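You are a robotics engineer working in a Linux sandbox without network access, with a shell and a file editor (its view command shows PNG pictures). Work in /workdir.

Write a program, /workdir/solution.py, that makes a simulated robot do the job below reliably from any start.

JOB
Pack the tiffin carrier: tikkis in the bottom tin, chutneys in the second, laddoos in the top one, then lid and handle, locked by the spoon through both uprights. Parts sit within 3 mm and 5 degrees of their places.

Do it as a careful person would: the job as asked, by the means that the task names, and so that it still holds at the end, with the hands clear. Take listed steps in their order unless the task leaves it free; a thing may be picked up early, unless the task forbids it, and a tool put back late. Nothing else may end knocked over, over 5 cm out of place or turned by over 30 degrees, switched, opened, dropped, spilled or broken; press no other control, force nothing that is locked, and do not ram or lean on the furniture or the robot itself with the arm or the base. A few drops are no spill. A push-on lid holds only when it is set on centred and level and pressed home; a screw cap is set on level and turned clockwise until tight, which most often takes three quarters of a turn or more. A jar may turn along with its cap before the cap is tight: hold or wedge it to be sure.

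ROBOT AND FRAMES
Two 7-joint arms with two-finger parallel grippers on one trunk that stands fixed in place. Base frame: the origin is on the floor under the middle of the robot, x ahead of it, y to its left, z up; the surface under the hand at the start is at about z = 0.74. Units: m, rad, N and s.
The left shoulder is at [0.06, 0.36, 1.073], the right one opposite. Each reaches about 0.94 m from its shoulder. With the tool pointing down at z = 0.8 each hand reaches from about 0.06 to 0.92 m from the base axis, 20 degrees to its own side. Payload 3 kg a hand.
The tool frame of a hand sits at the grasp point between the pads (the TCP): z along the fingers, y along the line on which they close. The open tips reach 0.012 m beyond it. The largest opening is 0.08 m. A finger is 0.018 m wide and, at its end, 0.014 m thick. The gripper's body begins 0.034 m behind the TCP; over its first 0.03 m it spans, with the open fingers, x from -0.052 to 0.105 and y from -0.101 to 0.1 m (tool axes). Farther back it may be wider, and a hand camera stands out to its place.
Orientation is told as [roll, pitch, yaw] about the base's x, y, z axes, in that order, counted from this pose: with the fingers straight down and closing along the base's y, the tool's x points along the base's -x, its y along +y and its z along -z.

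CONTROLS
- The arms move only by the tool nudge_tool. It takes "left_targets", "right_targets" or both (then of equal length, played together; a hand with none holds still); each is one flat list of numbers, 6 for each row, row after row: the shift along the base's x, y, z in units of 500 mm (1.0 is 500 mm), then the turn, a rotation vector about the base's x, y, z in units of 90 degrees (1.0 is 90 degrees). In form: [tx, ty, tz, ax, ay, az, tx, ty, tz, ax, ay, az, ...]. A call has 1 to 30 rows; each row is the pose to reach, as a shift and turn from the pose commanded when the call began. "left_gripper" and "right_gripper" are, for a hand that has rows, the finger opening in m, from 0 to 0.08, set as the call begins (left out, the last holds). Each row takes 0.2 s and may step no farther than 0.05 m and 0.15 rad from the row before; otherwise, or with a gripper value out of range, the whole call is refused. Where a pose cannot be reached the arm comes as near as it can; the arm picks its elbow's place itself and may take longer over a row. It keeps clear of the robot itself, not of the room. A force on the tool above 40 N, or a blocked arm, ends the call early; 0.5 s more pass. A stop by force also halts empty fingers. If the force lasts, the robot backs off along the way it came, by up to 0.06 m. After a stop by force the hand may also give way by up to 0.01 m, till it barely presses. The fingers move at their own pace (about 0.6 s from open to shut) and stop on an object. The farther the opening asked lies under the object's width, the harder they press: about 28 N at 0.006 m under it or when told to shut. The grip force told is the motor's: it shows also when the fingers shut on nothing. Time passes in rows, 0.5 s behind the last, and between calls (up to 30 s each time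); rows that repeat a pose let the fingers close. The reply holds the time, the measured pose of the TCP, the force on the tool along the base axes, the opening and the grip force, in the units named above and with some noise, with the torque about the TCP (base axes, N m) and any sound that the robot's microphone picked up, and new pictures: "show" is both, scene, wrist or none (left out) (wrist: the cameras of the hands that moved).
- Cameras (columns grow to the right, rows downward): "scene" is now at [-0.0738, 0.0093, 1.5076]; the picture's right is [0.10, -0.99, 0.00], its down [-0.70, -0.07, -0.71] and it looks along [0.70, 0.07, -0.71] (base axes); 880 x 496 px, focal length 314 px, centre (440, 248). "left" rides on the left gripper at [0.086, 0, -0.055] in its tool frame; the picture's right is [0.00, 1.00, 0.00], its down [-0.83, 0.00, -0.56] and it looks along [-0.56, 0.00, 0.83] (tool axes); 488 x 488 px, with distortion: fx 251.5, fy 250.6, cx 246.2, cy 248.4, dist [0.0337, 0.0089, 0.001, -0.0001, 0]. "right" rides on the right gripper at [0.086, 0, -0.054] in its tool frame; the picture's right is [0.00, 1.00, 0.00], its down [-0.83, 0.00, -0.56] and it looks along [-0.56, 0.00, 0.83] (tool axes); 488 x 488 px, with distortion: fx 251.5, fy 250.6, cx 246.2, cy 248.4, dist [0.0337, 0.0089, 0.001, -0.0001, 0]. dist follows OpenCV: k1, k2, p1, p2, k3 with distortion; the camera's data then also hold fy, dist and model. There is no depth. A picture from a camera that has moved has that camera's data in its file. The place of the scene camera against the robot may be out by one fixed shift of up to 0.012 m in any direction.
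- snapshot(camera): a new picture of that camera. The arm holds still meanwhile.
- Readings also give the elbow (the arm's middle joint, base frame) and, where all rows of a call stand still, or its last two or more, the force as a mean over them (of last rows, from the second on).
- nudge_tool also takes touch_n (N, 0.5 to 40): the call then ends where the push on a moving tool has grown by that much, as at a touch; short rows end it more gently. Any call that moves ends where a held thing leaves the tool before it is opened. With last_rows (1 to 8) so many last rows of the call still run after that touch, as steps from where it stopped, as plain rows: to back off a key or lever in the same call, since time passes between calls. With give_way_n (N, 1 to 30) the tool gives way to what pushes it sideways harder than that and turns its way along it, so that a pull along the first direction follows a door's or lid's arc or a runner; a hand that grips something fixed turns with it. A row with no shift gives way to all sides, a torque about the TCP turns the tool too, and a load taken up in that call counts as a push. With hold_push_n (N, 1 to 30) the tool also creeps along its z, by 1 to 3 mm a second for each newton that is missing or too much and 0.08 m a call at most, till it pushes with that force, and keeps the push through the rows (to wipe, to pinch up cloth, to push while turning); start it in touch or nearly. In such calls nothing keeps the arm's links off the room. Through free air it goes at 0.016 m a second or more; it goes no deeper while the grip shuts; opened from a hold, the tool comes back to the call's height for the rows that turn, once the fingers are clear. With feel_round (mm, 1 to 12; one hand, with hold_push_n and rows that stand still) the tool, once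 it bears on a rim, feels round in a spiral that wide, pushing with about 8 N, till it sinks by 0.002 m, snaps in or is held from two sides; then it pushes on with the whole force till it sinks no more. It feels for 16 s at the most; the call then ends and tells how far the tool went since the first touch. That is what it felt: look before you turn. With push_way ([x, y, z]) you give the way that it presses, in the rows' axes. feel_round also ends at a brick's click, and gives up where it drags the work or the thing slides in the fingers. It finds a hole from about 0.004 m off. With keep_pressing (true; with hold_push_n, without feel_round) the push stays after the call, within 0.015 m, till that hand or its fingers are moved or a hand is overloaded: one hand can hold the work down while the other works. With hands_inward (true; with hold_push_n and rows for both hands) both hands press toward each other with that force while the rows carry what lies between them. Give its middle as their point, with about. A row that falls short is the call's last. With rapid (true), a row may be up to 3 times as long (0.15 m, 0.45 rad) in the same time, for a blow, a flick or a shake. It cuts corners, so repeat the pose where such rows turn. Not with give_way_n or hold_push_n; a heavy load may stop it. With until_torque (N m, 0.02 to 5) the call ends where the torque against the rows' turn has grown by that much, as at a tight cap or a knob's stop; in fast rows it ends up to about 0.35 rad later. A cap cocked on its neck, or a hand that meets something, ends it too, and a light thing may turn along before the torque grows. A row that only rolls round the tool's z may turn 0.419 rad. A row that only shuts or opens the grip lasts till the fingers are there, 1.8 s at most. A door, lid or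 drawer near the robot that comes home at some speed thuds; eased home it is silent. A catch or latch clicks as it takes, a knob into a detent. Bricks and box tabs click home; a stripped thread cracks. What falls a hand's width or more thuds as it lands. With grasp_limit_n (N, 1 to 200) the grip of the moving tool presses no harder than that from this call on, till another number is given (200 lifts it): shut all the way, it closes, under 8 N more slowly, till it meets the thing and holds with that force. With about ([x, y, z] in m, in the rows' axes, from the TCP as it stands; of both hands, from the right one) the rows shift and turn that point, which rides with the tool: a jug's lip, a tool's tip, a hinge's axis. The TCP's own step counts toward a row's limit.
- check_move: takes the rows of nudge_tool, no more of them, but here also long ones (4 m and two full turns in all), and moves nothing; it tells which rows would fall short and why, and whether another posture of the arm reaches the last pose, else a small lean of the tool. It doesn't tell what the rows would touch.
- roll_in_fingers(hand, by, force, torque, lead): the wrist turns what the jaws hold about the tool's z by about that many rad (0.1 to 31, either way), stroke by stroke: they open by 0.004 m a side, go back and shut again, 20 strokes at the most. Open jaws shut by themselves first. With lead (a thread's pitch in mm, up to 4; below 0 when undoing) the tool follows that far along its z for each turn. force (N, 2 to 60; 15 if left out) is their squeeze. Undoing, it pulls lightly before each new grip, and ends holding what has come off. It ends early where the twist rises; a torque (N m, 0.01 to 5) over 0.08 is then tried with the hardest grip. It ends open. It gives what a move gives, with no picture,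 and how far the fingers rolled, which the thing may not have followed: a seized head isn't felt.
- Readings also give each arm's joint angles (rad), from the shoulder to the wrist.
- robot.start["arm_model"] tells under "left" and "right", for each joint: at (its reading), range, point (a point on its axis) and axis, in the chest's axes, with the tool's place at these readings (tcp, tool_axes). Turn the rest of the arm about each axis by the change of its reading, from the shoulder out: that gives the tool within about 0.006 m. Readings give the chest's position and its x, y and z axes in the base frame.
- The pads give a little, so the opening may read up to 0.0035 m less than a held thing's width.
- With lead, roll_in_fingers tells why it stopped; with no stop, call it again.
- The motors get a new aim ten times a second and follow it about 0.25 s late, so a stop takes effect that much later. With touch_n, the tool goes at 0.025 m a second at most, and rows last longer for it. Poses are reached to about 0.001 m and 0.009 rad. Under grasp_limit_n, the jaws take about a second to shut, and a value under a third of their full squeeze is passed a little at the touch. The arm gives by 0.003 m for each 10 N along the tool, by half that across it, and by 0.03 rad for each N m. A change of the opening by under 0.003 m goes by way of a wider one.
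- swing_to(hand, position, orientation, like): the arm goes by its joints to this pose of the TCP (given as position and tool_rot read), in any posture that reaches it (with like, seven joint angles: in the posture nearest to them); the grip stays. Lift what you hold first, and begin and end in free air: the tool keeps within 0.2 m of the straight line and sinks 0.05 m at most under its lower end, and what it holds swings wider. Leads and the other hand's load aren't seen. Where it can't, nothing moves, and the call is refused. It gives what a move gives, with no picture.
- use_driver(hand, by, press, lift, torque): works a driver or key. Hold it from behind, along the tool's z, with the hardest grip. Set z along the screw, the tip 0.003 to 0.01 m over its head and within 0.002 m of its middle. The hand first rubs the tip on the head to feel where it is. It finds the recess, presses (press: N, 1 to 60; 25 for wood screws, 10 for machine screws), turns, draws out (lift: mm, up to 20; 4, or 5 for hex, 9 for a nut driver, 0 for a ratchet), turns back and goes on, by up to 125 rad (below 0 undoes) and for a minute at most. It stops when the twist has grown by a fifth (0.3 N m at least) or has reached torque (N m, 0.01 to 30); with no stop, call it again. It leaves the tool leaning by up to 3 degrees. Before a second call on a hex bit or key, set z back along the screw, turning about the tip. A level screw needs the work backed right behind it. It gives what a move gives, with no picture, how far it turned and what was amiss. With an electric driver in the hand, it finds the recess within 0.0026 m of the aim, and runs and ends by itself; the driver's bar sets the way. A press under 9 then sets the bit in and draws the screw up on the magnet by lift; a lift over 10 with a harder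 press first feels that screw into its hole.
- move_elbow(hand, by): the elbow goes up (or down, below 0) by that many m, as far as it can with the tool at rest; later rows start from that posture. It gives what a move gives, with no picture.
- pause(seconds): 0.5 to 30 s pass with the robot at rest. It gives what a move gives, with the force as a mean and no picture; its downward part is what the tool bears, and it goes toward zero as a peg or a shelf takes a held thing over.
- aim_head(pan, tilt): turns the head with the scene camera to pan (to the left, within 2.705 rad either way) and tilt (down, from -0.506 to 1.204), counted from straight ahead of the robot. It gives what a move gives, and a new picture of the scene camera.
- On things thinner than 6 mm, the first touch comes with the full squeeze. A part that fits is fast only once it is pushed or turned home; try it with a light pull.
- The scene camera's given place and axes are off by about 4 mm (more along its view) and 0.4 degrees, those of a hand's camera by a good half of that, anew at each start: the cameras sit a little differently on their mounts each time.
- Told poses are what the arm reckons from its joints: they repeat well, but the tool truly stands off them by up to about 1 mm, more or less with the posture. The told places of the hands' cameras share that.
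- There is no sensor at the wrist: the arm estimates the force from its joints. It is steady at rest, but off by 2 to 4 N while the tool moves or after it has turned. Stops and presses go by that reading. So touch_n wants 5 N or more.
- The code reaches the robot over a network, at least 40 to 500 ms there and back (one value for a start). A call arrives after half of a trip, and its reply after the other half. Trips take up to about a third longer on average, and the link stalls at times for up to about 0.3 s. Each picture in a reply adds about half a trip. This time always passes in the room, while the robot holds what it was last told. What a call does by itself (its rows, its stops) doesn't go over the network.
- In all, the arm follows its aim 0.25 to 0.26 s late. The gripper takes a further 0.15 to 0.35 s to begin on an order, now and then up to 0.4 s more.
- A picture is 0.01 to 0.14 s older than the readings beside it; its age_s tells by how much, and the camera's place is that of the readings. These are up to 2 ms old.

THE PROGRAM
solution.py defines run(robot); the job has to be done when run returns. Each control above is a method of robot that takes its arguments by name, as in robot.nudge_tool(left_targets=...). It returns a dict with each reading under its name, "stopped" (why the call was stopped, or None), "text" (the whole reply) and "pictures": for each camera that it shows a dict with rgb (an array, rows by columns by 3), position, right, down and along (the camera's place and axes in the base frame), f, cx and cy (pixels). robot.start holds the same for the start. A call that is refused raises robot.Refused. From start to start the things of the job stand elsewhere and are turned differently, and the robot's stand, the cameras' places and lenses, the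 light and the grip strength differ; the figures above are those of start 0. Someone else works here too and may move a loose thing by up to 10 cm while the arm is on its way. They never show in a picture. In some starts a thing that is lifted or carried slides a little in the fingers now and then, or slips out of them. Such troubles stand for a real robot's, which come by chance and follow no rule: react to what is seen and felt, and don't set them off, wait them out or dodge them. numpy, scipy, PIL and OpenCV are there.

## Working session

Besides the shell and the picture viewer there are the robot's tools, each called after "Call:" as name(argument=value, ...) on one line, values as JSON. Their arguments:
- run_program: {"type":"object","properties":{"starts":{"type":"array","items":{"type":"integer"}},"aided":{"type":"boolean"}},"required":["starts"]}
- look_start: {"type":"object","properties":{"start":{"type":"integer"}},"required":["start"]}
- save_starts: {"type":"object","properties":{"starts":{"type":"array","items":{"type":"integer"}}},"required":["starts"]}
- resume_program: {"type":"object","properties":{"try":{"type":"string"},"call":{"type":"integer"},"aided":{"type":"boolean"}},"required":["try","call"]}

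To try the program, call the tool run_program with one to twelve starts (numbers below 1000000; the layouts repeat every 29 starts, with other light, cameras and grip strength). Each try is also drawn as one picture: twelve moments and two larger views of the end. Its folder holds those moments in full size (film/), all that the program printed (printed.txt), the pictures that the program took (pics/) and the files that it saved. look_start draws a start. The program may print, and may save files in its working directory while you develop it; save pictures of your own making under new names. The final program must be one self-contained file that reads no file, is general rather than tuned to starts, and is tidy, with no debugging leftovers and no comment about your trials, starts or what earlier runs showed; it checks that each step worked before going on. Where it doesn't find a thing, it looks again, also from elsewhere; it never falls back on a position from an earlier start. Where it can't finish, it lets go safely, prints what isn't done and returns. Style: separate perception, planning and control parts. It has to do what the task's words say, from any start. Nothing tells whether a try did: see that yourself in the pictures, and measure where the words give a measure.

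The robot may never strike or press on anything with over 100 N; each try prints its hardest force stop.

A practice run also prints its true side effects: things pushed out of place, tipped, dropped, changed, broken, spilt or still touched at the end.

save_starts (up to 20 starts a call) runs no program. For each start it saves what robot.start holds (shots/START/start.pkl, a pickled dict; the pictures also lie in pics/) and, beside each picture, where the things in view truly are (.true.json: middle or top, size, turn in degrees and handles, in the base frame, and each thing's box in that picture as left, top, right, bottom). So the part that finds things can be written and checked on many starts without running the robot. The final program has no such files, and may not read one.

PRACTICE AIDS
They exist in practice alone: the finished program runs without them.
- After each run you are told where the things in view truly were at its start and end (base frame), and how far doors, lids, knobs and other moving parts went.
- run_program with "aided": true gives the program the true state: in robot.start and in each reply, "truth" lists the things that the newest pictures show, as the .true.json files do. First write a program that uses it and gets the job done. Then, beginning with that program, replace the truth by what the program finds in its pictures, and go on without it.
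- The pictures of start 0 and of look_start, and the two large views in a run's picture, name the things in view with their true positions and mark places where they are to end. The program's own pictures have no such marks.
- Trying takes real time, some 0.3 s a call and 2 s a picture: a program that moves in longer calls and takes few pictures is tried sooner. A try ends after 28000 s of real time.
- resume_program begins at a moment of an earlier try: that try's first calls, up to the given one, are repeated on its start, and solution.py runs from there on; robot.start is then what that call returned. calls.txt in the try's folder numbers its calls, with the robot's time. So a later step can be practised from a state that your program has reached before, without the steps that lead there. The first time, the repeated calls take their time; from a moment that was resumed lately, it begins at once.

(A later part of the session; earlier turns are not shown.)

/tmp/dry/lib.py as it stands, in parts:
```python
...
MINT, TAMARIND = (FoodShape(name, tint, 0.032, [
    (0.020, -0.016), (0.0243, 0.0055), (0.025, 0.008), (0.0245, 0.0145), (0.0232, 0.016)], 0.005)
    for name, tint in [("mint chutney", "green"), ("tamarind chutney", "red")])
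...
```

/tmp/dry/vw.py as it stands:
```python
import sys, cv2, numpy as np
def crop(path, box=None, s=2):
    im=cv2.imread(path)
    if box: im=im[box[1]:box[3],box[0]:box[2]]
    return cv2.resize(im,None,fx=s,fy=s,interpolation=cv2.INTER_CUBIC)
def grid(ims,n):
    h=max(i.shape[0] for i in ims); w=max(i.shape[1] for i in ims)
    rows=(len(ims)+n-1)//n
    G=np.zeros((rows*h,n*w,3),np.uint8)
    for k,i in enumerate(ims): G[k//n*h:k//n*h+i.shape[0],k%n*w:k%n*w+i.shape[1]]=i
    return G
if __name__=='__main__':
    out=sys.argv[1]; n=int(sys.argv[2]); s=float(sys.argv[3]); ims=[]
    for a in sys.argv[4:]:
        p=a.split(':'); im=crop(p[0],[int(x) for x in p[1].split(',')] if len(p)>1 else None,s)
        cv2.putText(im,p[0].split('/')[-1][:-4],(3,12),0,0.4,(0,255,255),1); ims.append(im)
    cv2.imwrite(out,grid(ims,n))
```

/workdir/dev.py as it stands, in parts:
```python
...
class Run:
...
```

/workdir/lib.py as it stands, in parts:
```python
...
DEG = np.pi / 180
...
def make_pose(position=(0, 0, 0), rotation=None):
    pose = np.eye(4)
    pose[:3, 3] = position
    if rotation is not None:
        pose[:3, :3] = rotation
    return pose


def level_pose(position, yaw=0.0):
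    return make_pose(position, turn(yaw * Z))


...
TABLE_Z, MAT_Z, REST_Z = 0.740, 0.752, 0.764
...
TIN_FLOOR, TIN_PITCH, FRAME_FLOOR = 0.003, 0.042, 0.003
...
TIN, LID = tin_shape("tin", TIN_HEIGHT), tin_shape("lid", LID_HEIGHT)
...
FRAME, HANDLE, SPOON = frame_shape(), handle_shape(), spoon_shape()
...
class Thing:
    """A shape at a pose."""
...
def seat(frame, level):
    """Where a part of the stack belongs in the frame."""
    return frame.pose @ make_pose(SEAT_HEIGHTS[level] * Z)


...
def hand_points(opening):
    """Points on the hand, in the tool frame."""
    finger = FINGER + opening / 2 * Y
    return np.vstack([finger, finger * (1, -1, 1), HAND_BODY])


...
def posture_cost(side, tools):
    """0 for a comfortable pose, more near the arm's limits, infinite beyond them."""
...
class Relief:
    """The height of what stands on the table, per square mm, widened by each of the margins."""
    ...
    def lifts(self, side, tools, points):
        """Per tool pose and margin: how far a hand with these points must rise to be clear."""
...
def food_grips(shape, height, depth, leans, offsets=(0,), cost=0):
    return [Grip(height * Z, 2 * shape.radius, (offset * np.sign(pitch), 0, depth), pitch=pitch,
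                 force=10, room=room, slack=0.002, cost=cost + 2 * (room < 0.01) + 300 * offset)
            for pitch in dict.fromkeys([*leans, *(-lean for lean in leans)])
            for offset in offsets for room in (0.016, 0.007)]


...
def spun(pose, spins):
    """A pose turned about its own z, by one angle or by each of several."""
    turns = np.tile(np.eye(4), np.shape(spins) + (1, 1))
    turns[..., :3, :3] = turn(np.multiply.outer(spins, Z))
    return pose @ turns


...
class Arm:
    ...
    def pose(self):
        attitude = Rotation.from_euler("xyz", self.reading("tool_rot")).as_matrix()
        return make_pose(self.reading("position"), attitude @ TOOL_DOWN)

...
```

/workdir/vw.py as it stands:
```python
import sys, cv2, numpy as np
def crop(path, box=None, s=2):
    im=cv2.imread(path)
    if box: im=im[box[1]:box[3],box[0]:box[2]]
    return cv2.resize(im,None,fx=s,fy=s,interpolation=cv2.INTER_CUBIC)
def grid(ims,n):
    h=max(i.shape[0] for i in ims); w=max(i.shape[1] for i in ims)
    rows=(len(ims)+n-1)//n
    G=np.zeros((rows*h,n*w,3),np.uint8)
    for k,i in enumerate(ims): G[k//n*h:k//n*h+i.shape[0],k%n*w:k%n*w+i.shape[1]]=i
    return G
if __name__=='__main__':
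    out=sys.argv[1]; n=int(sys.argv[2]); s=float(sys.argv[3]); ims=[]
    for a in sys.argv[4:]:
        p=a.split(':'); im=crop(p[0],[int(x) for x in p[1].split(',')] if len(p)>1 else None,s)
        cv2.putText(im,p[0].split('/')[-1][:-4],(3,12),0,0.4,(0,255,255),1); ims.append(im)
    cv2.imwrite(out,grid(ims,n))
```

```bash
cd /workdir && grep -n chutney runs/023_start8/printed.txt | cut -c1-150 | tail -16; python3 - <<'E'
from dev import *
R=Run('23/8',cal=False)
for k,(nm,kw,rep) in enumerate(R.log):
    for t in rep.get('truth') or []:
        if 'chutney' in t['name'] and t['centre'][2]>0.775: print(k,nm,t['name'],t['centre'],t['tilt'],R.readings[k]['left_position'],R.readings[k]['right_position'])
E
```

```text
3:[15] scene [('frame', [0.622, 0.227, 0.74], 0), ('tin', [0.59, 0.602, 0.752], 0), ('tin', [0.615, 0.418, 0.752], 0), ('tin', [0.78, 0.414, 0.752], 0
27:[87] scene [('frame', [0.641, 0.204, 0.74], 0), ('tin', [0.641, 0.204, 0.743], 0), ('tin', [0.615, 0.418, 0.752], 0), ('tin', [0.78, 0.415, 0.752],
45:[142] scene [('frame', [0.641, 0.204, 0.74], 0), ('tin', [0.641, 0.204, 0.744], 0), ('tikki', [0.665, 0.181, 0.754], 0), ('tin', [0.615, 0.418, 0.7
92:[229] take mint chutney left cost 5.2 lean 16 raised 0.0 drop 7.2
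93:[232] follow mint chutney [ 0.5 -0.4  0.  -0.  -0.   0. ] 0.89 52
95:[237] in hand mint chutney [ 0.  -0.1 -0.1  0.   0.   0. ] 0.52 39
96:[239] in hand mint chutney [ 0. -0.  0.  0.  0.  0.] 0.53 39
99:[244] follow mint chutney [ 0.4  6.3 -0.   0.   0.   0. ] 0.88 43
100:[244] take tamarind chutney left cost 10.7 lean 16 raised 0.0 drop 7.2
101:[246] follow tamarind chutney [-0.3 -0.3  0.  -0.   0.   0. ] 0.87 52
103:[251] in hand tamarind chutney [-0.   0.1 -0.  -0.   0.  -0. ] 0.51 38
104:[255] in hand tamarind chutney [0. 0. 0. 0. 0. 0.] 0.47 38
107:[260] follow tamarind chutney [-0.   0.1 -0.  -0.   0.   0. ] 0.78 43
110:[266] follow tamarind chutney [ 2.2 -0.6 -0.   0.   0.  24.6] 0.92 114
111:[266] follow mint chutney [ 2.4  0.8 -0.  -0.  -0.  14. ] 0.87 113
112:[266] packed [('tamarind chutney', [-29.6, -0.6, 16.0], 0), ('mint chutney', [36.0, -0.6, 16.0], 0)]
236 nudge_tool mint chutney [0.763, 0.069, 0.798] 0 [0.7607, 0.069, 0.8153] [0.6594, -0.3799, 1.0135]
237 snapshot mint chutney [0.763, 0.069, 0.798] 0 [0.7607, 0.069, 0.8153] [0.6594, -0.3799, 1.0135]
238 nudge_tool mint chutney [0.641, 0.233, 0.94] 0 [0.641, 0.2306, 0.9578] [0.6593, -0.3798, 1.0135]
239 snapshot mint chutney [0.641, 0.233, 0.94] 0 [0.641, 0.2306, 0.9578] [0.6593, -0.3798, 1.0135]
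240 nudge_tool mint chutney [0.641, 0.233, 0.866] 0 [0.6407, 0.2304, 0.8835] [0.6593, -0.3799, 1.0135]
241 nudge_tool mint chutney [0.641, 0.233, 0.812] 0 [0.6408, 0.2306, 0.8298] [0.6593, -0.3799, 1.0135]
242 nudge_tool mint chutney [0.641, 0.239, 0.804] 0 [0.6408, 0.2305, 0.8298] [0.6593, -0.3799, 1.0135]
243 nudge_tool mint chutney [0.641, 0.239, 0.804] 0 [0.6411, 0.2308, 0.958] [0.6593, -0.3799, 1.0135]
244 snapshot mint chutney [0.641, 0.239, 0.804] 0 [0.6411, 0.2308, 0.958] [0.6593, -0.3799, 1.0135]
245 nudge_tool mint chutney [0.641, 0.239, 0.804] 0 [0.8573, 0.1003, 0.8609] [0.6594, -0.3799, 1.0135]
246 snapshot mint chutney [0.641, 0.239, 0.804] 0 [0.8573, 0.1003, 0.8609] [0.6594, -0.3799, 1.0135]
247 nudge_tool mint chutney [0.641, 0.239, 0.804] 0 [0.8566, 0.0998, 0.8252] [0.6593, -0.38, 1.0135]
248 nudge_tool mint chutney [0.641, 0.239, 0.804] 0 [0.8565, 0.0997, 0.7856] [0.6593, -0.3799, 1.0135]
249 nudge_tool mint chutney [0.641, 0.239, 0.804] 0 [0.8566, 0.0999, 0.7854] [0.6593, -0.3799, 1.0135]
250 nudge_tool mint chutney [0.641, 0.239, 0.804] 0 [0.8572, 0.0998, 0.8159] [0.6593, -0.3799, 1.0135]
250 nudge_tool tamarind chutney [0.86, 0.1, 0.799] 0 [0.8572, 0.0998, 0.8159] [0.6593, -0.3799, 1.0135]
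251 snapshot mint chutney [0.641, 0.239, 0.804] 0 [0.8572, 0.0998, 0.8159] [0.6593, -0.3799, 1.0135]
251 snapshot tamarind chutney [0.86, 0.1, 0.799] 0 [0.8572, 0.0998, 0.8159] [0.6593, -0.3799, 1.0135]
252 nudge_tool mint chutney [0.641, 0.239, 0.804] 0 [0.8568, 0.1002, 0.8561] [0.6594, -0.3799, 1.0134]
252 nudge_tool tamarind chutney [0.859, 0.1, 0.839] 0 [0.8568, 0.1002, 0.8561] [0.6594, -0.3799, 1.0134]
253 nudge_tool mint chutney [0.641, 0.239, 0.804] 0 [0.7487, 0.1376, 0.8908] [0.6594, -0.3798, 1.0134]
253 nudge_tool tamarind chutney [0.75, 0.136, 0.874] 15 [0.7487, 0.1376, 0.8908] [0.6594, -0.3798, 1.0134]
254 nudge_tool mint chutney [0.641, 0.239, 0.804] 0 [0.6417, 0.1759, 0.9575] [0.6594, -0.3799, 1.0135]
254 nudge_tool tamarind chutney [0.641, 0.174, 0.94] 0 [0.6417, 0.1759, 0.9575] [0.6594, -0.3799, 1.0135]
255 snapshot mint chutney [0.641, 0.239, 0.804] 0 [0.6417, 0.1759, 0.9575] [0.6594, -0.3799, 1.0135]
255 snapshot tamarind chutney [0.641, 0.174, 0.94] 0 [0.6417, 0.1759, 0.9575] [0.6594, -0.3799, 1.0135]
256 nudge_tool mint chutney [0.641, 0.239, 0.804] 0 [0.642, 0.1756, 0.8837] [0.6593, -0.38, 1.0135]
256 nudge_tool tamarind chutney [0.641, 0.173, 0.866] 0 [0.642, 0.1756, 0.8837] [0.6593, -0.38, 1.0135]
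257 nudge_tool mint chutney [0.641, 0.239, 0.804] 0 [0.6414, 0.1764, 0.8299] [0.6593, -0.3799, 1.0135]
257 nudge_tool tamarind chutney [0.641, 0.174, 0.813] 0 [0.6414, 0.1764, 0.8299] [0.6593, -0.3799, 1.0135]
258 nudge_tool mint chutney [0.641, 0.239, 0.804] 0 [0.6414, 0.1765, 0.8299] [0.6593, -0.3799, 1.0135]
258 nudge_tool tamarind chutney [0.641, 0.174, 0.804] 0 [0.6414, 0.1765, 0.8299] [0.6593, -0.3799, 1.0135]
259 nudge_tool mint chutney [0.641, 0.239, 0.804] 0 [0.6408, 0.1755, 0.9576] [0.6593, -0.3799, 1.0135]
259 nudge_tool tamarind chutney [0.641, 0.174, 0.804] 0 [0.6408, 0.1755, 0.9576] [0.6593, -0.3799, 1.0135]
260 snapshot mint chutney [0.641, 0.239, 0.804] 0 [0.6408, 0.1755, 0.9576] [0.6593, -0.3799, 1.0135]
260 snapshot tamarind chutney [0.641, 0.174, 0.804] 0 [0.6408, 0.1755, 0.9576] [0.6593, -0.3799, 1.0135]
261 nudge_tool mint chutney [0.641, 0.239, 0.804] 0 [0.5729, 0.1713, 1.0121] [0.6593, -0.38, 1.0135]
261 nudge_tool tamarind chutney [0.641, 0.174, 0.804] 0 [0.5729, 0.1713, 1.0121] [0.6593, -0.38, 1.0135]
262 snapshot mint chutney [0.641, 0.239, 0.804] 0 [0.5729, 0.1713, 1.0121] [0.6593, -0.38, 1.0135]
262 snapshot tamarind chutney [0.641, 0.174, 0.804] 0 [0.5729, 0.1713, 1.0121] [0.6593, -0.38, 1.0135]
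263 nudge_tool mint chutney [0.641, 0.239, 0.804] 0 [0.6869, 0.1916, 0.9898] [0.6594, -0.38, 1.0135]
263 nudge_tool tamarind chutney [0.641, 0.174, 0.804] 0 [0.6869, 0.1916, 0.9898] [0.6594, -0.38, 1.0135]
264 snapshot mint chutney [0.641, 0.239, 0.804] 0 [0.6869, 0.1916, 0.9898] [0.6594, -0.38, 1.0135]
264 snapshot tamarind chutney [0.641, 0.174, 0.804] 0 [0.6869, 0.1916, 0.9898] [0.6594, -0.38, 1.0135]
265 nudge_tool mint chutney [0.641, 0.239, 0.804] 0 [0.5667, 0.238, 0.9918] [0.6593, -0.3798, 1.0135]
265 nudge_tool tamarind chutney [0.641, 0.174, 0.804] 0 [0.5667, 0.238, 0.9918] [0.6593, -0.3798, 1.0135]
266 snapshot mint chutney [0.641, 0.239, 0.804] 0 [0.5667, 0.238, 0.9918] [0.6593, -0.3798, 1.0135]
266 snapshot tamarind chutney [0.641, 0.174, 0.804] 0 [0.5667, 0.238, 0.9918] [0.6593, -0.3798, 1.0135]
267 nudge_tool mint chutney [0.641, 0.239, 0.804] 0 [0.5889, 0.3589, 0.8613] [0.6594, -0.3799, 1.0135]
267 nudge_tool tamarind chutney [0.641, 0.174, 0.804] 0 [0.5889, 0.3589, 0.8613] [0.6594, -0.3799, 1.0135]
268 snapshot mint chutney [0.641, 0.239, 0.804] 0 [0.5889, 0.3589, 0.8613] [0.6594, -0.3799, 1.0135]
268 snapshot tamarind chutney [0.641, 0.174, 0.804] 0 [0.5889, 0.3589, 0.8613] [0.6594, -0.3799, 1.0135]
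269 nudge_tool mint chutney [0.641, 0.239, 0.804] 0 [0.5885, 0.3593, 0.8274] [0.6593, -0.38, 1.0135]
269 nudge_tool tamarind chutney [0.641, 0.174, 0.804] 0 [0.5885, 0.3593, 0.8274] [0.6593, -0.38, 1.0135]
270 nudge_tool mint chutney [0.641, 0.239, 0.804] 0 [0.5883, 0.3587, 0.7876] [0.6593, -0.3799, 1.0135]
270 nudge_tool tamarind chutney [0.641, 0.174, 0.804] 0 [0.5883, 0.3587, 0.7876] [0.6593, -0.3799, 1.0135]
271 nudge_tool mint chutney [0.641, 0.239, 0.804] 0 [0.5882, 0.3587, 0.7875] [0.6593, -0.3799, 1.0135]
271 nudge_tool tamarind chutney [0.641, 0.174, 0.804] 0 [0.5882, 0.3587, 0.7875] [0.6593, -0.3799, 1.0135]
272 nudge_tool mint chutney [0.641, 0.239, 0.804] 0 [0.588, 0.3582, 0.8172] [0.6594, -0.3799, 1.0134]
272 nudge_tool tamarind chutney [0.641, 0.174, 0.804] 0 [0.588, 0.3582, 0.8172] [0.6594, -0.3799, 1.0134]
273 snapshot mint chutney [0.641, 0.239, 0.804] 0 [0.588, 0.3582, 0.8172] [0.6594, -0.3799, 1.0134]
273 snapshot tamarind chutney [0.641, 0.174, 0.804] 0 [0.588, 0.3582, 0.8172] [0.6594, -0.3799, 1.0134]
274 nudge_tool mint chutney [0.641, 0.239, 0.804] 0 [0.684, 0.2174, 0.9625] [0.6594, -0.3801, 1.0134]
274 nudge_tool tamarind chutney [0.641, 0.174, 0.804] 0 [0.684, 0.2174, 0.9625] [0.6594, -0.3801, 1.0134]
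275 snapshot mint chutney [0.641, 0.239, 0.804] 0 [0.684, 0.2174, 0.9625] [0.6594, -0.3801, 1.0134]
275 snapshot tamarind chutney [0.641, 0.174, 0.804] 0 [0.684, 0.2174, 0.9625] [0.6594, -0.3801, 1.0134]
276 nudge_tool mint chutney [0.641, 0.239, 0.804] 0 [0.5794, 0.1843, 0.9615] [0.6593, -0.3799, 1.0135]
276 nudge_tool tamarind chutney [0.641, 0.174, 0.804] 0 [0.5794, 0.1843, 0.9615] [0.6593, -0.3799, 1.0135]
277 nudge_tool mint chutney [0.641, 0.239, 0.804] 0 [0.5794, 0.1851, 0.8733] [0.6594, -0.3799, 1.0135]
277 nudge_tool tamarind chutney [0.641, 0.174, 0.804] 0 [0.5794, 0.1851, 0.8733] [0.6594, -0.3799, 1.0135]
278 snapshot mint chutney [0.641, 0.239, 0.804] 0 [0.5794, 0.1851, 0.8733] [0.6594, -0.3799, 1.0135]
278 snapshot tamarind chutney [0.641, 0.174, 0.804] 0 [0.5794, 0.1851, 0.8733] [0.6594, -0.3799, 1.0135]
279 nudge_tool mint chutney [0.641, 0.239, 0.804] 0 [0.5797, 0.1844, 0.8714] [0.6593, -0.3798, 1.0135]
279 nudge_tool tamarind chutney [0.641, 0.174, 0.804] 0 [0.5797, 0.1844, 0.8714] [0.6593, -0.3798, 1.0135]
280 nudge_tool mint chutney [0.641, 0.239, 0.804] 0 [0.5798, 0.1847, 0.8624] [0.6593, -0.3799, 1.0135]
280 nudge_tool tamarind chutney [0.641, 0.174, 0.804] 0 [0.5798, 0.1847, 0.8624] [0.6593, -0.3799, 1.0135]
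281 nudge_tool mint chutney [0.641, 0.239, 0.804] 0 [0.5796, 0.1847, 0.8613] [0.6593, -0.3799, 1.0135]
281 nudge_tool tamarind chutney [0.641, 0.174, 0.804] 0 [0.5796, 0.1847, 0.8613] [0.6593, -0.3799, 1.0135]
282 nudge_tool mint chutney [0.641, 0.239, 0.804] 0 [0.5796, 0.1843, 0.9612] [0.6593, -0.3799, 1.0135]
282 nudge_tool tamarind chutney [0.641, 0.174, 0.804] 0 [0.5796, 0.1843, 0.9612] [0.6593, -0.3799, 1.0135]
283 nudge_tool mint chutney [0.641, 0.239, 0.804] 0 [0.5676, 0.2378, 0.9918] [0.6594, -0.3799, 1.0134]
283 nudge_tool tamarind chutney [0.641, 0.174, 0.804] 0 [0.5676, 0.2378, 0.9918] [0.6594, -0.3799, 1.0134]
284 snapshot mint chutney [0.641, 0.239, 0.804] 0 [0.5676, 0.2378, 0.9918] [0.6594, -0.3799, 1.0134]
284 snapshot tamarind chutney [0.641, 0.174, 0.804] 0 [0.5676, 0.2378, 0.9918] [0.6594, -0.3799, 1.0134]
285 nudge_tool mint chutney [0.641, 0.239, 0.804] 0 [0.6873, 0.1913, 0.9896] [0.6593, -0.3799, 1.0135]
285 nudge_tool tamarind chutney [0.641, 0.174, 0.804] 0 [0.6873, 0.1913, 0.9896] [0.6593, -0.3799, 1.0135]
286 snapshot mint chutney [0.641, 0.239, 0.804] 0 [0.6873, 0.1913, 0.9896] [0.6593, -0.3799, 1.0135]
286 snapshot tamarind chutney [0.641, 0.174, 0.804] 0 [0.6873, 0.1913, 0.9896] [0.6593, -0.3799, 1.0135]
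287 nudge_tool mint chutney [0.641, 0.239, 0.804] 0 [0.5738, 0.1718, 1.0117] [0.6593, -0.3798, 1.0135]
287 nudge_tool tamarind chutney [0.641, 0.174, 0.804] 0 [0.5738, 0.1718, 1.0117] [0.6593, -0.3798, 1.0135]
288 snapshot mint chutney [0.641, 0.239, 0.804] 0 [0.5738, 0.1718, 1.0117] [0.6593, -0.3798, 1.0135]
288 snapshot tamarind chutney [0.641, 0.174, 0.804] 0 [0.5738, 0.1718, 1.0117] [0.6593, -0.3798, 1.0135]
289 nudge_tool mint chutney [0.641, 0.239, 0.804] 0 [0.4572, 0.8102, 1.0124] [0.6594, -0.3798, 1.0135]
289 nudge_tool tamarind chutney [0.641, 0.174, 0.804] 0 [0.4572, 0.8102, 1.0124] [0.6594, -0.3798, 1.0135]
290 swing_to mint chutney [0.641, 0.239, 0.804] 0 [0.4565, 0.8105, 1.0125] [0.6593, -0.3797, 1.0135]
290 swing_to tamarind chutney [0.641, 0.174, 0.804] 0 [0.4565, 0.8105, 1.0125] [0.6593, -0.3797, 1.0135]
291 nudge_tool mint chutney [0.641, 0.239, 0.804] 0 [0.4568, 0.8104, 1.0123] [0.6701, -0.1707, 0.8481]
291 nudge_tool tamarind chutney [0.641, 0.174, 0.804] 0 [0.4568, 0.8104, 1.0123] [0.6701, -0.1707, 0.8481]
292 snapshot mint chutney [0.641, 0.239, 0.804] 0 [0.4568, 0.8104, 1.0123] [0.6701, -0.1707, 0.8481]
292 snapshot tamarind chutney [0.641, 0.174, 0.804] 0 [0.4568, 0.8104, 1.0123] [0.6701, -0.1707, 0.8481]
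293 nudge_tool mint chutney [0.641, 0.239, 0.804] 0 [0.4568, 0.8102, 1.0124] [0.6694, -0.172, 0.8132]
293 nudge_tool tamarind chutney [0.641, 0.174, 0.804] 0 [0.4568, 0.8102, 1.0124] [0.6694, -0.172, 0.8132]
294 nudge_tool mint chutney [0.641, 0.239, 0.804] 0 [0.4568, 0.8102, 1.0124] [0.6694, -0.1721, 0.7731]
294 nudge_tool tamarind chutney [0.641, 0.174, 0.804] 0 [0.4568, 0.8102, 1.0124] [0.6694, -0.1721, 0.7731]
295 nudge_tool mint chutney [0.641, 0.239, 0.804] 0 [0.4569, 0.8102, 1.0124] [0.6695, -0.1721, 0.7733]
295 nudge_tool tamarind chutney [0.641, 0.174, 0.804] 0 [0.4569, 0.8102, 1.0124] [0.6695, -0.1721, 0.7733]
296 nudge_tool mint chutney [0.641, 0.239, 0.804] 0 [0.4569, 0.8102, 1.0124] [0.669, -0.1716, 0.8031]
296 nudge_tool tamarind chutney [0.641, 0.174, 0.804] 0 [0.4569, 0.8102, 1.0124] [0.669, -0.1716, 0.8031]
297 snapshot mint chutney [0.641, 0.239, 0.804] 0 [0.4569, 0.8102, 1.0124] [0.669, -0.1716, 0.8031]
297 snapshot tamarind chutney [0.641, 0.174, 0.804] 0 [0.4569, 0.8102, 1.0124] [0.669, -0.1716, 0.8031]
298 nudge_tool mint chutney [0.641, 0.239, 0.804] 0 [0.4568, 0.8102, 1.0125] [0.6652, 0.0283, 0.8803]
298 nudge_tool tamarind chutney [0.641, 0.174, 0.804] 0 [0.4568, 0.8102, 1.0125] [0.6652, 0.0283, 0.8803]
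299 nudge_tool mint chutney [0.641, 0.239, 0.804] 0 [0.4568, 0.8102, 1.0125] [0.661, 0.222, 0.9483]
299 nudge_tool tamarind chutney [0.641, 0.174, 0.804] 0 [0.4568, 0.8102, 1.0125] [0.661, 0.222, 0.9483]
300 snapshot mint chutney [0.641, 0.239, 0.804] 0 [0.4568, 0.8102, 1.0125] [0.661, 0.222, 0.9483]
300 snapshot tamarind chutney [0.641, 0.174, 0.804] 0 [0.4568, 0.8102, 1.0125] [0.661, 0.222, 0.9483]
301 nudge_tool mint chutney [0.641, 0.239, 0.804] 0 [0.4568, 0.8103, 1.0124] [0.6633, 0.2256, 0.9085]
301 nudge_tool tamarind chutney [0.641, 0.174, 0.804] 0 [0.4568, 0.8103, 1.0124] [0.6633, 0.2256, 0.9085]
302 nudge_tool mint chutney [0.641, 0.239, 0.804] 0 [0.4568, 0.8102, 1.0125] [0.6638, 0.2265, 0.8539]
302 nudge_tool tamarind chutney [0.641, 0.174, 0.804] 0 [0.4568, 0.8102, 1.0125] [0.6638, 0.2265, 0.8539]
303 nudge_tool mint chutney [0.641, 0.239, 0.804] 0 [0.4569, 0.8102, 1.0124] [0.6637, 0.2266, 0.8539]
303 nudge_tool tamarind chutney [0.641, 0.174, 0.804] 0 [0.4569, 0.8102, 1.0124] [0.6637, 0.2266, 0.8539]
304 nudge_tool mint chutney [0.641, 0.239, 0.804] 0 [0.4569, 0.8102, 1.0124] [0.6638, 0.2254, 0.9484]
304 nudge_tool tamarind chutney [0.641, 0.174, 0.804] 0 [0.4569, 0.8102, 1.0124] [0.6638, 0.2254, 0.9484]
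305 snapshot mint chutney [0.641, 0.239, 0.804] 0 [0.4569, 0.8102, 1.0124] [0.6638, 0.2254, 0.9484]
305 snapshot tamarind chutney [0.641, 0.174, 0.804] 0 [0.4569, 0.8102, 1.0124] [0.6638, 0.2254, 0.9484]
306 nudge_tool mint chutney [0.641, 0.239, 0.804] 0 [0.457, 0.8101, 1.0123] [0.6616, -0.0737, 0.9821]
306 nudge_tool tamarind chutney [0.641, 0.174, 0.804] 0 [0.457, 0.8101, 1.0123] [0.6616, -0.0737, 0.9821]
307 nudge_tool mint chutney [0.641, 0.239, 0.804] 0 [0.457, 0.8102, 1.0123] [0.6598, -0.3803, 1.0131]
307 nudge_tool tamarind chutney [0.641, 0.174, 0.804] 0 [0.457, 0.8102, 1.0123] [0.6598, -0.3803, 1.0131]
308 swing_to mint chutney [0.641, 0.239, 0.804] 0 [0.4569, 0.8103, 1.0124] [0.6596, -0.3807, 1.0136]
308 swing_to tamarind chutney [0.641, 0.174, 0.804] 0 [0.4569, 0.8103, 1.0124] [0.6596, -0.3807, 1.0136]
< truncated lines 149-551 >
...dge_tool mint chutney [0.641, 0.239, 0.804] 0 [0.5594, 0.1693, 1.0995] [0.5603, -0.3205, 1.0998]
510 nudge_tool tamarind chutney [0.641, 0.174, 0.804] 0 [0.5594, 0.1693, 1.0995] [0.5603, -0.3205, 1.0998]
511 snapshot mint chutney [0.641, 0.239, 0.804] 0 [0.5594, 0.1693, 1.0995] [0.5603, -0.3205, 1.0998]
511 snapshot tamarind chutney [0.641, 0.174, 0.804] 0 [0.5594, 0.1693, 1.0995] [0.5603, -0.3205, 1.0998]
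512 snapshot mint chutney [0.641, 0.239, 0.804] 0 [0.5594, 0.1693, 1.0995] [0.5603, -0.3205, 1.0998]
512 snapshot tamarind chutney [0.641, 0.174, 0.804] 0 [0.5594, 0.1693, 1.0995] [0.5603, -0.3205, 1.0998]
513 nudge_tool mint chutney [0.641, 0.239, 0.804] 0 [0.56, 0.4005, 1.1003] [0.5602, -0.0995, 1.1002]
513 nudge_tool tamarind chutney [0.641, 0.174, 0.804] 0 [0.56, 0.4005, 1.1003] [0.5602, -0.0995, 1.1002]
514 snapshot mint chutney [0.641, 0.239, 0.804] 0 [0.56, 0.4005, 1.1003] [0.5602, -0.0995, 1.1002]
514 snapshot tamarind chutney [0.641, 0.174, 0.804] 0 [0.56, 0.4005, 1.1003] [0.5602, -0.0995, 1.1002]
515 snapshot mint chutney [0.641, 0.239, 0.804] 0 [0.56, 0.4005, 1.1003] [0.5602, -0.0995, 1.1002]
515 snapshot tamarind chutney [0.641, 0.174, 0.804] 0 [0.56, 0.4005, 1.1003] [0.5602, -0.0995, 1.1002]
516 nudge_tool mint chutney [0.641, 0.239, 0.804] 0 [0.5597, 0.6002, 1.1002] [0.5601, 0.12, 1.0999]
516 nudge_tool tamarind chutney [0.641, 0.174, 0.804] 0 [0.5597, 0.6002, 1.1002] [0.5601, 0.12, 1.0999]
517 snapshot mint chutney [0.641, 0.239, 0.804] 0 [0.5597, 0.6002, 1.1002] [0.5601, 0.12, 1.0999]
517 snapshot tamarind chutney [0.641, 0.174, 0.804] 0 [0.5597, 0.6002, 1.1002] [0.5601, 0.12, 1.0999]
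518 snapshot mint chutney [0.641, 0.239, 0.804] 0 [0.5597, 0.6002, 1.1002] [0.5601, 0.12, 1.0999]
518 snapshot tamarind chutney [0.641, 0.174, 0.804] 0 [0.5597, 0.6002, 1.1002] [0.5601, 0.12, 1.0999]
519 nudge_tool mint chutney [0.641, 0.239, 0.804] 0 [0.6803, 0.5001, 1.0202] [0.6801, -0.0001, 1.0198]
519 nudge_tool tamarind chutney [0.641, 0.174, 0.804] 0 [0.6803, 0.5001, 1.0202] [0.6801, -0.0001, 1.0198]
520 snapshot mint chutney [0.641, 0.239, 0.804] 0 [0.6803, 0.5001, 1.0202] [0.6801, -0.0001, 1.0198]
520 snapshot tamarind chutney [0.641, 0.174, 0.804] 0 [0.6803, 0.5001, 1.0202] [0.6801, -0.0001, 1.0198]
521 snapshot mint chutney [0.641, 0.239, 0.804] 0 [0.6803, 0.5001, 1.0202] [0.6801, -0.0001, 1.0198]
521 snapshot tamarind chutney [0.641, 0.174, 0.804] 0 [0.6803, 0.5001, 1.0202] [0.6801, -0.0001, 1.0198]
522 nudge_tool mint chutney [0.641, 0.239, 0.804] 0 [0.6796, 0.2499, 1.02] [0.6802, -0.2198, 1.0198]
522 nudge_tool tamarind chutney [0.641, 0.174, 0.804] 0 [0.6796, 0.2499, 1.02] [0.6802, -0.2198, 1.0198]
523 snapshot mint chutney [0.641, 0.239, 0.804] 0 [0.6796, 0.2499, 1.02] [0.6802, -0.2198, 1.0198]
523 snapshot tamarind chutney [0.641, 0.174, 0.804] 0 [0.6796, 0.2499, 1.02] [0.6802, -0.2198, 1.0198]
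524 snapshot mint chutney [0.641, 0.239, 0.804] 0 [0.6796, 0.2499, 1.02] [0.6802, -0.2198, 1.0198]
524 snapshot tamarind chutney [0.641, 0.174, 0.804] 0 [0.6796, 0.2499, 1.02] [0.6802, -0.2198, 1.0198]
525 nudge_tool mint chutney [0.641, 0.239, 0.804] 0 [0.7698, 0.28, 1.0197] [0.7693, -0.1302, 1.0199]
525 nudge_tool tamarind chutney [0.641, 0.174, 0.804] 0 [0.7698, 0.28, 1.0197] [0.7693, -0.1302, 1.0199]
526 snapshot mint chutney [0.641, 0.239, 0.804] 0 [0.7698, 0.28, 1.0197] [0.7693, -0.1302, 1.0199]
526 snapshot tamarind chutney [0.641, 0.174, 0.804] 0 [0.7698, 0.28, 1.0197] [0.7693, -0.1302, 1.0199]
527 snapshot mint chutney [0.641, 0.239, 0.804] 0 [0.7698, 0.28, 1.0197] [0.7693, -0.1302, 1.0199]
527 snapshot tamarind chutney [0.641, 0.174, 0.804] 0 [0.7698, 0.28, 1.0197] [0.7693, -0.1302, 1.0199]
528 nudge_tool mint chutney [0.641, 0.239, 0.804] 0 [0.7702, 0.5501, 1.0197] [0.7702, -0.3399, 1.0199]
528 nudge_tool tamarind chutney [0.641, 0.174, 0.804] 0 [0.7702, 0.5501, 1.0197] [0.7702, -0.3399, 1.0199]
529 snapshot mint chutney [0.641, 0.239, 0.804] 0 [0.7702, 0.5501, 1.0197] [0.7702, -0.3399, 1.0199]
529 snapshot tamarind chutney [0.641, 0.174, 0.804] 0 [0.7702, 0.5501, 1.0197] [0.7702, -0.3399, 1.0199]
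530 snapshot mint chutney [0.641, 0.239, 0.804] 0 [0.7702, 0.5501, 1.0197] [0.7702, -0.3399, 1.0199]
530 snapshot tamarind chutney [0.641, 0.174, 0.804] 0 [0.7702, 0.5501, 1.0197] [0.7702, -0.3399, 1.0199]
531 nudge_tool mint chutney [0.641, 0.239, 0.804] 0 [0.5697, 0.5502, 0.9999] [0.5699, -0.3598, 1.0002]
531 nudge_tool tamarind chutney [0.641, 0.174, 0.804] 0 [0.5697, 0.5502, 0.9999] [0.5699, -0.3598, 1.0002]
532 snapshot mint chutney [0.641, 0.239, 0.804] 0 [0.5697, 0.5502, 0.9999] [0.5699, -0.3598, 1.0002]
532 snapshot tamarind chutney [0.641, 0.174, 0.804] 0 [0.5697, 0.5502, 0.9999] [0.5699, -0.3598, 1.0002]
533 snapshot mint chutney [0.641, 0.239, 0.804] 0 [0.5697, 0.5502, 0.9999] [0.5699, -0.3598, 1.0002]
533 snapshot tamarind chutney [0.641, 0.174, 0.804] 0 [0.5697, 0.5502, 0.9999] [0.5699, -0.3598, 1.0002]
534 nudge_tool mint chutney [0.641, 0.239, 0.804] 0 [0.5502, 0.2996, 1.0002] [0.5502, -0.1196, 1.0002]
534 nudge_tool tamarind chutney [0.641, 0.174, 0.804] 0 [0.5502, 0.2996, 1.0002] [0.5502, -0.1196, 1.0002]
535 snapshot mint chutney [0.641, 0.239, 0.804] 0 [0.5502, 0.2996, 1.0002] [0.5502, -0.1196, 1.0002]
535 snapshot tamarind chutney [0.641, 0.174, 0.804] 0 [0.5502, 0.2996, 1.0002] [0.5502, -0.1196, 1.0002]
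536 snapshot mint chutney [0.641, 0.239, 0.804] 0 [0.5502, 0.2996, 1.0002] [0.5502, -0.1196, 1.0002]
536 snapshot tamarind chutney [0.641, 0.174, 0.804] 0 [0.5502, 0.2996, 1.0002] [0.5502, -0.1196, 1.0002]
537 nudge_tool mint chutney [0.641, 0.239, 0.804] 0 [0.5503, 0.2997, 1.0002] [0.6596, -0.3806, 1.0127]
537 nudge_tool tamarind chutney [0.641, 0.174, 0.804] 0 [0.5503, 0.2997, 1.0002] [0.6596, -0.3806, 1.0127]
538 swing_to mint chutney [0.641, 0.239, 0.804] 0 [0.5502, 0.2997, 1.0001] [0.6593, -0.3806, 1.0126]
538 swing_to tamarind chutney [0.641, 0.174, 0.804] 0 [0.5502, 0.2997, 1.0001] [0.6593, -0.3806, 1.0126]
539 nudge_tool mint chutney [0.641, 0.239, 0.804] 0 [0.5833, 0.2612, 0.9918] [0.6593, -0.3808, 1.0125]
539 nudge_tool tamarind chutney [0.641, 0.174, 0.804] 0 [0.5833, 0.2612, 0.9918] [0.6593, -0.3808, 1.0125]
540 snapshot mint chutney [0.641, 0.239, 0.804] 0 [0.5833, 0.2612, 0.9918] [0.6593, -0.3808, 1.0125]
540 snapshot tamarind chutney [0.641, 0.174, 0.804] 0 [0.5833, 0.2612, 0.9918] [0.6593, -0.3808, 1.0125]
541 nudge_tool mint chutney [0.641, 0.239, 0.804] 0 [0.6871, 0.1919, 1.0317] [0.6593, -0.3809, 1.0125]
541 nudge_tool tamarind chutney [0.641, 0.174, 0.804] 0 [0.6871, 0.1919, 1.0317] [0.6593, -0.3809, 1.0125]
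542 snapshot mint chutney [0.641, 0.239, 0.804] 0 [0.6871, 0.1919, 1.0317] [0.6593, -0.3809, 1.0125]
542 snapshot tamarind chutney [0.641, 0.174, 0.804] 0 [0.6871, 0.1919, 1.0317] [0.6593, -0.3809, 1.0125]
543 nudge_tool mint chutney [0.641, 0.239, 0.804] 0 [0.5882, 0.1516, 1.0118] [0.6593, -0.3807, 1.0125]
543 nudge_tool tamarind chutney [0.641, 0.174, 0.804] 0 [0.5882, 0.1516, 1.0118] [0.6593, -0.3807, 1.0125]
544 snapshot mint chutney [0.641, 0.239, 0.804] 0 [0.5882, 0.1516, 1.0118] [0.6593, -0.3807, 1.0125]
544 snapshot tamarind chutney [0.641, 0.174, 0.804] 0 [0.5882, 0.1516, 1.0118] [0.6593, -0.3807, 1.0125]
545 nudge_tool mint chutney [0.641, 0.239, 0.804] 0 [0.4571, 0.8096, 1.013] [0.6594, -0.3806, 1.0124]
545 nudge_tool tamarind chutney [0.641, 0.174, 0.804] 0 [0.4571, 0.8096, 1.013] [0.6594, -0.3806, 1.0124]
546 swing_to mint chutney [0.641, 0.239, 0.804] 0 [0.4572, 0.8095, 1.0132] [0.6594, -0.3809, 1.0124]
546 swing_to tamarind chutney [0.641, 0.174, 0.804] 0 [0.4572, 0.8095, 1.0132] [0.6594, -0.3809, 1.0124]
547 nudge_tool mint chutney [0.641, 0.239, 0.804] 0 [0.5602, 0.1695, 1.0999] [0.56, -0.3199, 1.1003]
547 nudge_tool tamarind chutney [0.641, 0.174, 0.804] 0 [0.5602, 0.1695, 1.0999] [0.56, -0.3199, 1.1003]
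548 snapshot mint chutney [0.641, 0.239, 0.804] 0 [0.5602, 0.1695, 1.0999] [0.56, -0.3199, 1.1003]
548 snapshot tamarind chutney [0.641, 0.174, 0.804] 0 [0.5602, 0.1695, 1.0999] [0.56, -0.3199, 1.1003]
549 snapshot mint chutney [0.641, 0.239, 0.804] 0 [0.5602, 0.1695, 1.0999] [0.56, -0.3199, 1.1003]
549 snapshot tamarind chutney [0.641, 0.174, 0.804] 0 [0.5602, 0.1695, 1.0999] [0.56, -0.3199, 1.1003]
550 nudge_tool mint chutney [0.641, 0.239, 0.804] 0 [0.5598, 0.3998, 1.0997] [0.5597, -0.1001, 1.1002]
550 nudge_tool tamarind chutney [0.641, 0.174, 0.804] 0 [0.5598, 0.3998, 1.0997] [0.5597, -0.1001, 1.1002]
551 snapshot mint chutney [0.641, 0.239, 0.804] 0 [0.5598, 0.3998, 1.0997] [0.5597, -0.1001, 1.1002]
551 snapshot tamarind chutney [0.641, 0.174, 0.804] 0 [0.5598, 0.3998, 1.0997] [0.5597, -0.1001, 1.1002]
552 snapshot mint chutney [0.641, 0.239, 0.804] 0 [0.5598, 0.3998, 1.0997] [0.5597, -0.1001, 1.1002]
552 snapshot tamarind chutney [0.641, 0.174, 0.804] 0 [0.5598, 0.3998, 1.0997] [0.5597, -0.1001, 1.1002]
553 nudge_tool mint chutney [0.641, 0.239, 0.804] 0 [0.56, 0.6006, 1.1003] [0.5599, 0.1197, 1.0996]
553 nudge_tool tamarind chutney [0.641, 0.174, 0.804] 0 [0.56, 0.6006, 1.1003] [0.5599, 0.1197, 1.0996]
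554 snapshot mint chutney [0.641, 0.239, 0.804] 0 [0.56, 0.6006, 1.1003] [0.5599, 0.1197, 1.0996]
554 snapshot tamarind chutney [0.641, 0.174, 0.804] 0 [0.56, 0.6006, 1.1003] [0.5599, 0.1197, 1.0996]
555 snapshot mint chutney [0.641, 0.239, 0.804] 0 [0.56, 0.6006, 1.1003] [0.5599, 0.1197, 1.0996]
555 snapshot tamarind chutney [0.641, 0.174, 0.804] 0 [0.56, 0.6006, 1.1003] [0.5599, 0.1197, 1.0996]
556 nudge_tool mint chutney [0.641, 0.239, 0.804] 0 [0.6798, 0.4998, 1.0198] [0.6805, -0.0002, 1.0196]
556 nudge_tool tamarind chutney [0.641, 0.174, 0.804] 0 [0.6798, 0.4998, 1.0198] [0.6805, -0.0002, 1.0196]
557 snapshot mint chutney [0.641, 0.239, 0.804] 0 [0.6798, 0.4998, 1.0198] [0.6805, -0.0002, 1.0196]
557 snapshot tamarind chutney [0.641, 0.174, 0.804] 0 [0.6798, 0.4998, 1.0198] [0.6805, -0.0002, 1.0196]
558 snapshot mint chutney [0.641, 0.239, 0.804] 0 [0.6798, 0.4998, 1.0198] [0.6805, -0.0002, 1.0196]
558 snapshot tamarind chutney [0.641, 0.174, 0.804] 0 [0.6798, 0.4998, 1.0198] [0.6805, -0.0002, 1.0196]
559 nudge_tool mint chutney [0.641, 0.239, 0.804] 0 [0.6798, 0.2494, 1.0198] [0.6796, -0.2203, 1.0199]
559 nudge_tool tamarind chutney [0.641, 0.174, 0.804] 0 [0.6798, 0.2494, 1.0198] [0.6796, -0.2203, 1.0199]
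560 snapshot mint chutney [0.641, 0.239, 0.804] 0 [0.6798, 0.2494, 1.0198] [0.6796, -0.2203, 1.0199]
560 snapshot tamarind chutney [0.641, 0.174, 0.804] 0 [0.6798, 0.2494, 1.0198] [0.6796, -0.2203, 1.0199]
561 snapshot mint chutney [0.641, 0.239, 0.804] 0 [0.6798, 0.2494, 1.0198] [0.6796, -0.2203, 1.0199]
561 snapshot tamarind chutney [0.641, 0.174, 0.804] 0 [0.6798, 0.2494, 1.0198] [0.6796, -0.2203, 1.0199]
562 nudge_tool mint chutney [0.641, 0.239, 0.804] 0 [0.77, 0.2797, 1.02] [0.77, -0.13, 1.0203]
562 nudge_tool tamarind chutney [0.641, 0.174, 0.804] 0 [0.77, 0.2797, 1.02] [0.77, -0.13, 1.0203]
563 snapshot mint chutney [0.641, 0.239, 0.804] 0 [0.77, 0.2797, 1.02] [0.77, -0.13, 1.0203]
563 snapshot tamarind chutney [0.641, 0.174, 0.804] 0 [0.77, 0.2797, 1.02] [0.77, -0.13, 1.0203]
564 snapshot mint chutney [0.641, 0.239, 0.804] 0 [0.77, 0.2797, 1.02] [0.77, -0.13, 1.0203]
564 snapshot tamarind chutney [0.641, 0.174, 0.804] 0 [0.77, 0.2797, 1.02] [0.77, -0.13, 1.0203]
565 nudge_tool mint chutney [0.641, 0.239, 0.804] 0 [0.7701, 0.5508, 1.0198] [0.77, -0.3395, 1.0199]
565 nudge_tool tamarind chutney [0.641, 0.174, 0.804] 0 [0.7701, 0.5508, 1.0198] [0.77, -0.3395, 1.0199]
566 snapshot mint chutney [0.641, 0.239, 0.804] 0 [0.7701, 0.5508, 1.0198] [0.77, -0.3395, 1.0199]
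566 snapshot tamarind chutney [0.641, 0.174, 0.804] 0 [0.7701, 0.5508, 1.0198] [0.77, -0.3395, 1.0199]
567 snapshot mint chutney [0.641, 0.239, 0.804] 0 [0.7701, 0.5508, 1.0198] [0.77, -0.3395, 1.0199]
567 snapshot tamarind chutney [0.641, 0.174, 0.804] 0 [0.7701, 0.5508, 1.0198] [0.77, -0.3395, 1.0199]
568 nudge_tool mint chutney [0.641, 0.239, 0.804] 0 [0.5698, 0.5501, 0.9999] [0.57, -0.3603, 0.9999]
568 nudge_tool tamarind chutney [0.641, 0.174, 0.804] 0 [0.5698, 0.5501, 0.9999] [0.57, -0.3603, 0.9999]
569 snapshot mint chutney [0.641, 0.239, 0.804] 0 [0.5698, 0.5501, 0.9999] [0.57, -0.3603, 0.9999]
569 snapshot tamarind chutney [0.641, 0.174, 0.804] 0 [0.5698, 0.5501, 0.9999] [0.57, -0.3603, 0.9999]
570 snapshot mint chutney [0.641, 0.239, 0.804] 0 [0.5698, 0.5501, 0.9999] [0.57, -0.3603, 0.9999]
570 snapshot tamarind chutney [0.641, 0.174, 0.804] 0 [0.5698, 0.5501, 0.9999] [0.57, -0.3603, 0.9999]
571 nudge_tool mint chutney [0.641, 0.239, 0.804] 0 [0.5501, 0.3001, 1.0] [0.5505, -0.12, 1.0001]
571 nudge_tool tamarind chutney [0.641, 0.174, 0.804] 0 [0.5501, 0.3001, 1.0] [0.5505, -0.12, 1.0001]
572 snapshot mint chutney [0.641, 0.239, 0.804] 0 [0.5501, 0.3001, 1.0] [0.5505, -0.12, 1.0001]
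572 snapshot tamarind chutney [0.641, 0.174, 0.804] 0 [0.5501, 0.3001, 1.0] [0.5505, -0.12, 1.0001]
573 snapshot mint chutney [0.641, 0.239, 0.804] 0 [0.5501, 0.3001, 1.0] [0.5505, -0.12, 1.0001]
573 snapshot tamarind chutney [0.641, 0.174, 0.804] 0 [0.5501, 0.3001, 1.0] [0.5505, -0.12, 1.0001]
574 nudge_tool mint chutney [0.641, 0.239, 0.804] 0 [0.5501, 0.3001, 1.0001] [0.6591, -0.3803, 1.0133]
574 nudge_tool tamarind chutney [0.641, 0.174, 0.804] 0 [0.5501, 0.3001, 1.0001] [0.6591, -0.3803, 1.0133]
575 swing_to mint chutney [0.641, 0.239, 0.804] 0 [0.5501, 0.3002, 1.0] [0.6589, -0.3801, 1.0135]
575 swing_to tamarind chutney [0.641, 0.174, 0.804] 0 [0.5501, 0.3002, 1.0] [0.6589, -0.3801, 1.0135]
576 nudge_tool mint chutney [0.641, 0.239, 0.804] 0 [0.5838, 0.261, 0.992] [0.6588, -0.3806, 1.0134]
576 nudge_tool tamarind chutney [0.641, 0.174, 0.804] 0 [0.5838, 0.261, 0.992] [0.6588, -0.3806, 1.0134]
577 snapshot mint chutney [0.641, 0.239, 0.804] 0 [0.5838, 0.261, 0.992] [0.6588, -0.3806, 1.0134]
577 snapshot tamarind chutney [0.641, 0.174, 0.804] 0 [0.5838, 0.261, 0.992] [0.6588, -0.3806, 1.0134]
578 nudge_tool mint chutney [0.641, 0.239, 0.804] 0 [0.6871, 0.1915, 1.0313] [0.6587, -0.3806, 1.0135]
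578 nudge_tool tamarind chutney [0.641, 0.174, 0.804] 0 [0.6871, 0.1915, 1.0313] [0.6587, -0.3806, 1.0135]
579 snapshot mint chutney [0.641, 0.239, 0.804] 0 [0.6871, 0.1915, 1.0313] [0.6587, -0.3806, 1.0135]
579 snapshot tamarind chutney [0.641, 0.174, 0.804] 0 [0.6871, 0.1915, 1.0313] [0.6587, -0.3806, 1.0135]
580 nudge_tool mint chutney [0.641, 0.239, 0.804] 0 [0.583, 0.1466, 0.9919] [0.6587, -0.3805, 1.0134]
580 nudge_tool tamarind chutney [0.641, 0.174, 0.804] 0 [0.583, 0.1466, 0.9919] [0.6587, -0.3805, 1.0134]
581 snapshot mint chutney [0.641, 0.239, 0.804] 0 [0.583, 0.1466, 0.9919] [0.6587, -0.3805, 1.0134]
581 snapshot tamarind chutney [0.641, 0.174, 0.804] 0 [0.583, 0.1466, 0.9919] [0.6587, -0.3805, 1.0134]
582 nudge_tool mint chutney [0.641, 0.239, 0.804] 0 [0.4565, 0.8106, 1.0127] [0.6588, -0.3804, 1.0134]
582 nudge_tool tamarind chutney [0.641, 0.174, 0.804] 0 [0.4565, 0.8106, 1.0127] [0.6588, -0.3804, 1.0134]
```

```bash
cd /workdir && cat > t60.py <<'E'
from dev import *
fr=Thing(FRAME,level_pose((0.62,0.1,TABLE_Z),90*DEG)); tins=[Thing(TIN,seat(fr,k)) for k in(0,1)]
floor=seat(fr,1)@make_pose(TIN_FLOOR*Z)
rel=Relief([fr,*tins])
for x,y in [(29,0),(33,0),(36,0),(29,5),(-29,0),(-35,0)]:
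    pot=Thing(MINT,floor@make_pose((x/1e3,y/1e3,0.016))); out=[]
    for lean in (0,4,8,12,16,20,24,32):
        best=(99,)
        for g in food_grips(MINT,0.012,0.006,[lean],(0,0.004)):
            if g.opening>0.06: continue
            tools=pot.pose@spun(np.eye(4),g.spins)@g.tool
            for side in('left','right'):
                ok=np.isfinite(posture_cost(side,tools))
                L=rel.lifts(side,tools[ok],hand_points(g.release))
                k=L[:,1].argmin()
                best=min(best,(round(float(L[k,1]*1e3),1),round(float(L[:,0].min()*1e3),1),side[0],round(g.spins[ok][k]/DEG)))
        out.append(f"{lean}:{best[0]}/{best[1]}{best[2]}{best[3]}")
    print(x,y,*out)
E
python3 t60.py
```

```text
29 0 0:21.2/21.2l168 4:18.1/18.1l177 8:14.6/14.6l177 12:10.9/6.2l174 16:7.0/7.0l165 20:7.4/3.1l174 24:16.8/12.7l174 32:19.1/17.5l162
33 0 0:21.2/21.2l177 4:18.4/18.4l177 8:15.3/15.3l174 12:11.9/11.9l174 16:8.3/8.3l174 20:3.1/3.1l180 24:8.6/4.5l180 32:19.1/17.6l174
36 0 0:23.2/21.2l153 4:18.7/18.7l177 8:15.9/15.9l177 12:12.9/11.9l177 16:8.3/8.3l180 20:4.5/4.5l180 24:10.2/10.2l180 32:17.5/17.5l180
29 5 0:15.2/14.2l201 4:11.4/3.9l201 8:8.3/0.6l201 12:4.9/-2.6l201 16:0.0/-2.6l201 20:-2.6/-4.4r24 24:5.1/2.1r24 32:17.5/13.4l204
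-29 0 0:21.2/21.2l348 4:18.1/18.1r0 8:14.6/14.6r0 12:10.9/6.2r0 16:7.0/7.0l345 20:7.4/3.1r0 24:16.8/12.7r0 32:19.1/17.5l342
-35 0 0:21.2/21.2r0 4:18.7/18.7r0 8:15.9/15.3r0 12:11.9/11.9r0 16:8.3/8.3r0 20:4.5/4.5r0 24:14.3/10.2r0 32:18.2/17.5r0
```

```bash
cd /workdir && cat > t60.py <<'E'
from dev import *
np.set_printoptions(precision=1)
fr=Thing(FRAME,level_pose((0.62,0.1,TABLE_Z),90*DEG)); tins=[Thing(TIN,seat(fr,k)) for k in(0,1)]
floor=seat(fr,1)@make_pose(TIN_FLOOR*Z)
rel=Relief([fr,*tins])
for x,y in [(29,0),(33,0),(36,0)]:
    pot=Thing(MINT,floor@make_pose((x/1e3,y/1e3,0.016)))
    for lean in (16,18,19,20,21,22):
        for g in food_grips(MINT,0.012,0.006,[lean],(0,)):
            if g.opening>0.06: continue
            tools=pot.pose@spun(np.eye(4),g.spins)@g.tool
            L=rel.lifts('left',tools,hand_points(g.release))
            if L.min()<0.012: print(x,lean,L.min(0)[:6]*1e3,(g.spins[L.argmin(0)[:6]]/DEG).round())
E
python3 t60.py
```

```text
29 16 [ 7.2  7.2  7.2  7.2 21.3 23.8] [168. 174. 177. 180. 180. 177.]
29 18 [ 4.5  4.5  4.5  9.  21.1 23.8] [168. 174. 177. 180. 180. 177.]
29 19 [ 3.8  3.9  3.9 12.4 20.9 23.8] [168. 174. 177. 180. 180. 177.]
29 20 [ 3.1  7.4  7.4 19.8 20.8 23.9] [168. 174. 177. 177. 180. 180.]
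29 21 [ 6.6 10.8 10.8 19.6 20.7 23.9] [168. 174. 177. 177. 180. 180.]
29 22 [10.  10.  14.2 19.4 20.5 23.9] [168. 177. 177. 177. 180. 180.]
33 16 [ 7.2  8.5 20.5 21.3 22.1 24.6] [180. 180. 180. 180. 180. 180.]
33 18 [ 5.9  5.9 20.1 21.1 22.  24.8] [177. 180. 180. 180. 180. 180.]
33 19 [ 3.8  5.3 19.9 20.9 21.9 24.8] [177. 180. 180. 180. 180. 180.]
33 20 [ 3.1  3.1 19.8 20.8 21.8 24.9] [177. 180. 180. 180. 180. 180.]
33 21 [ 2.5  2.5 19.6 20.7 21.7 25. ] [177. 180. 180. 180. 180. 180.]
33 22 [ 0.1  1.9 19.4 20.5 21.6 25. ] [177. 180. 180. 180. 180. 180.]
```

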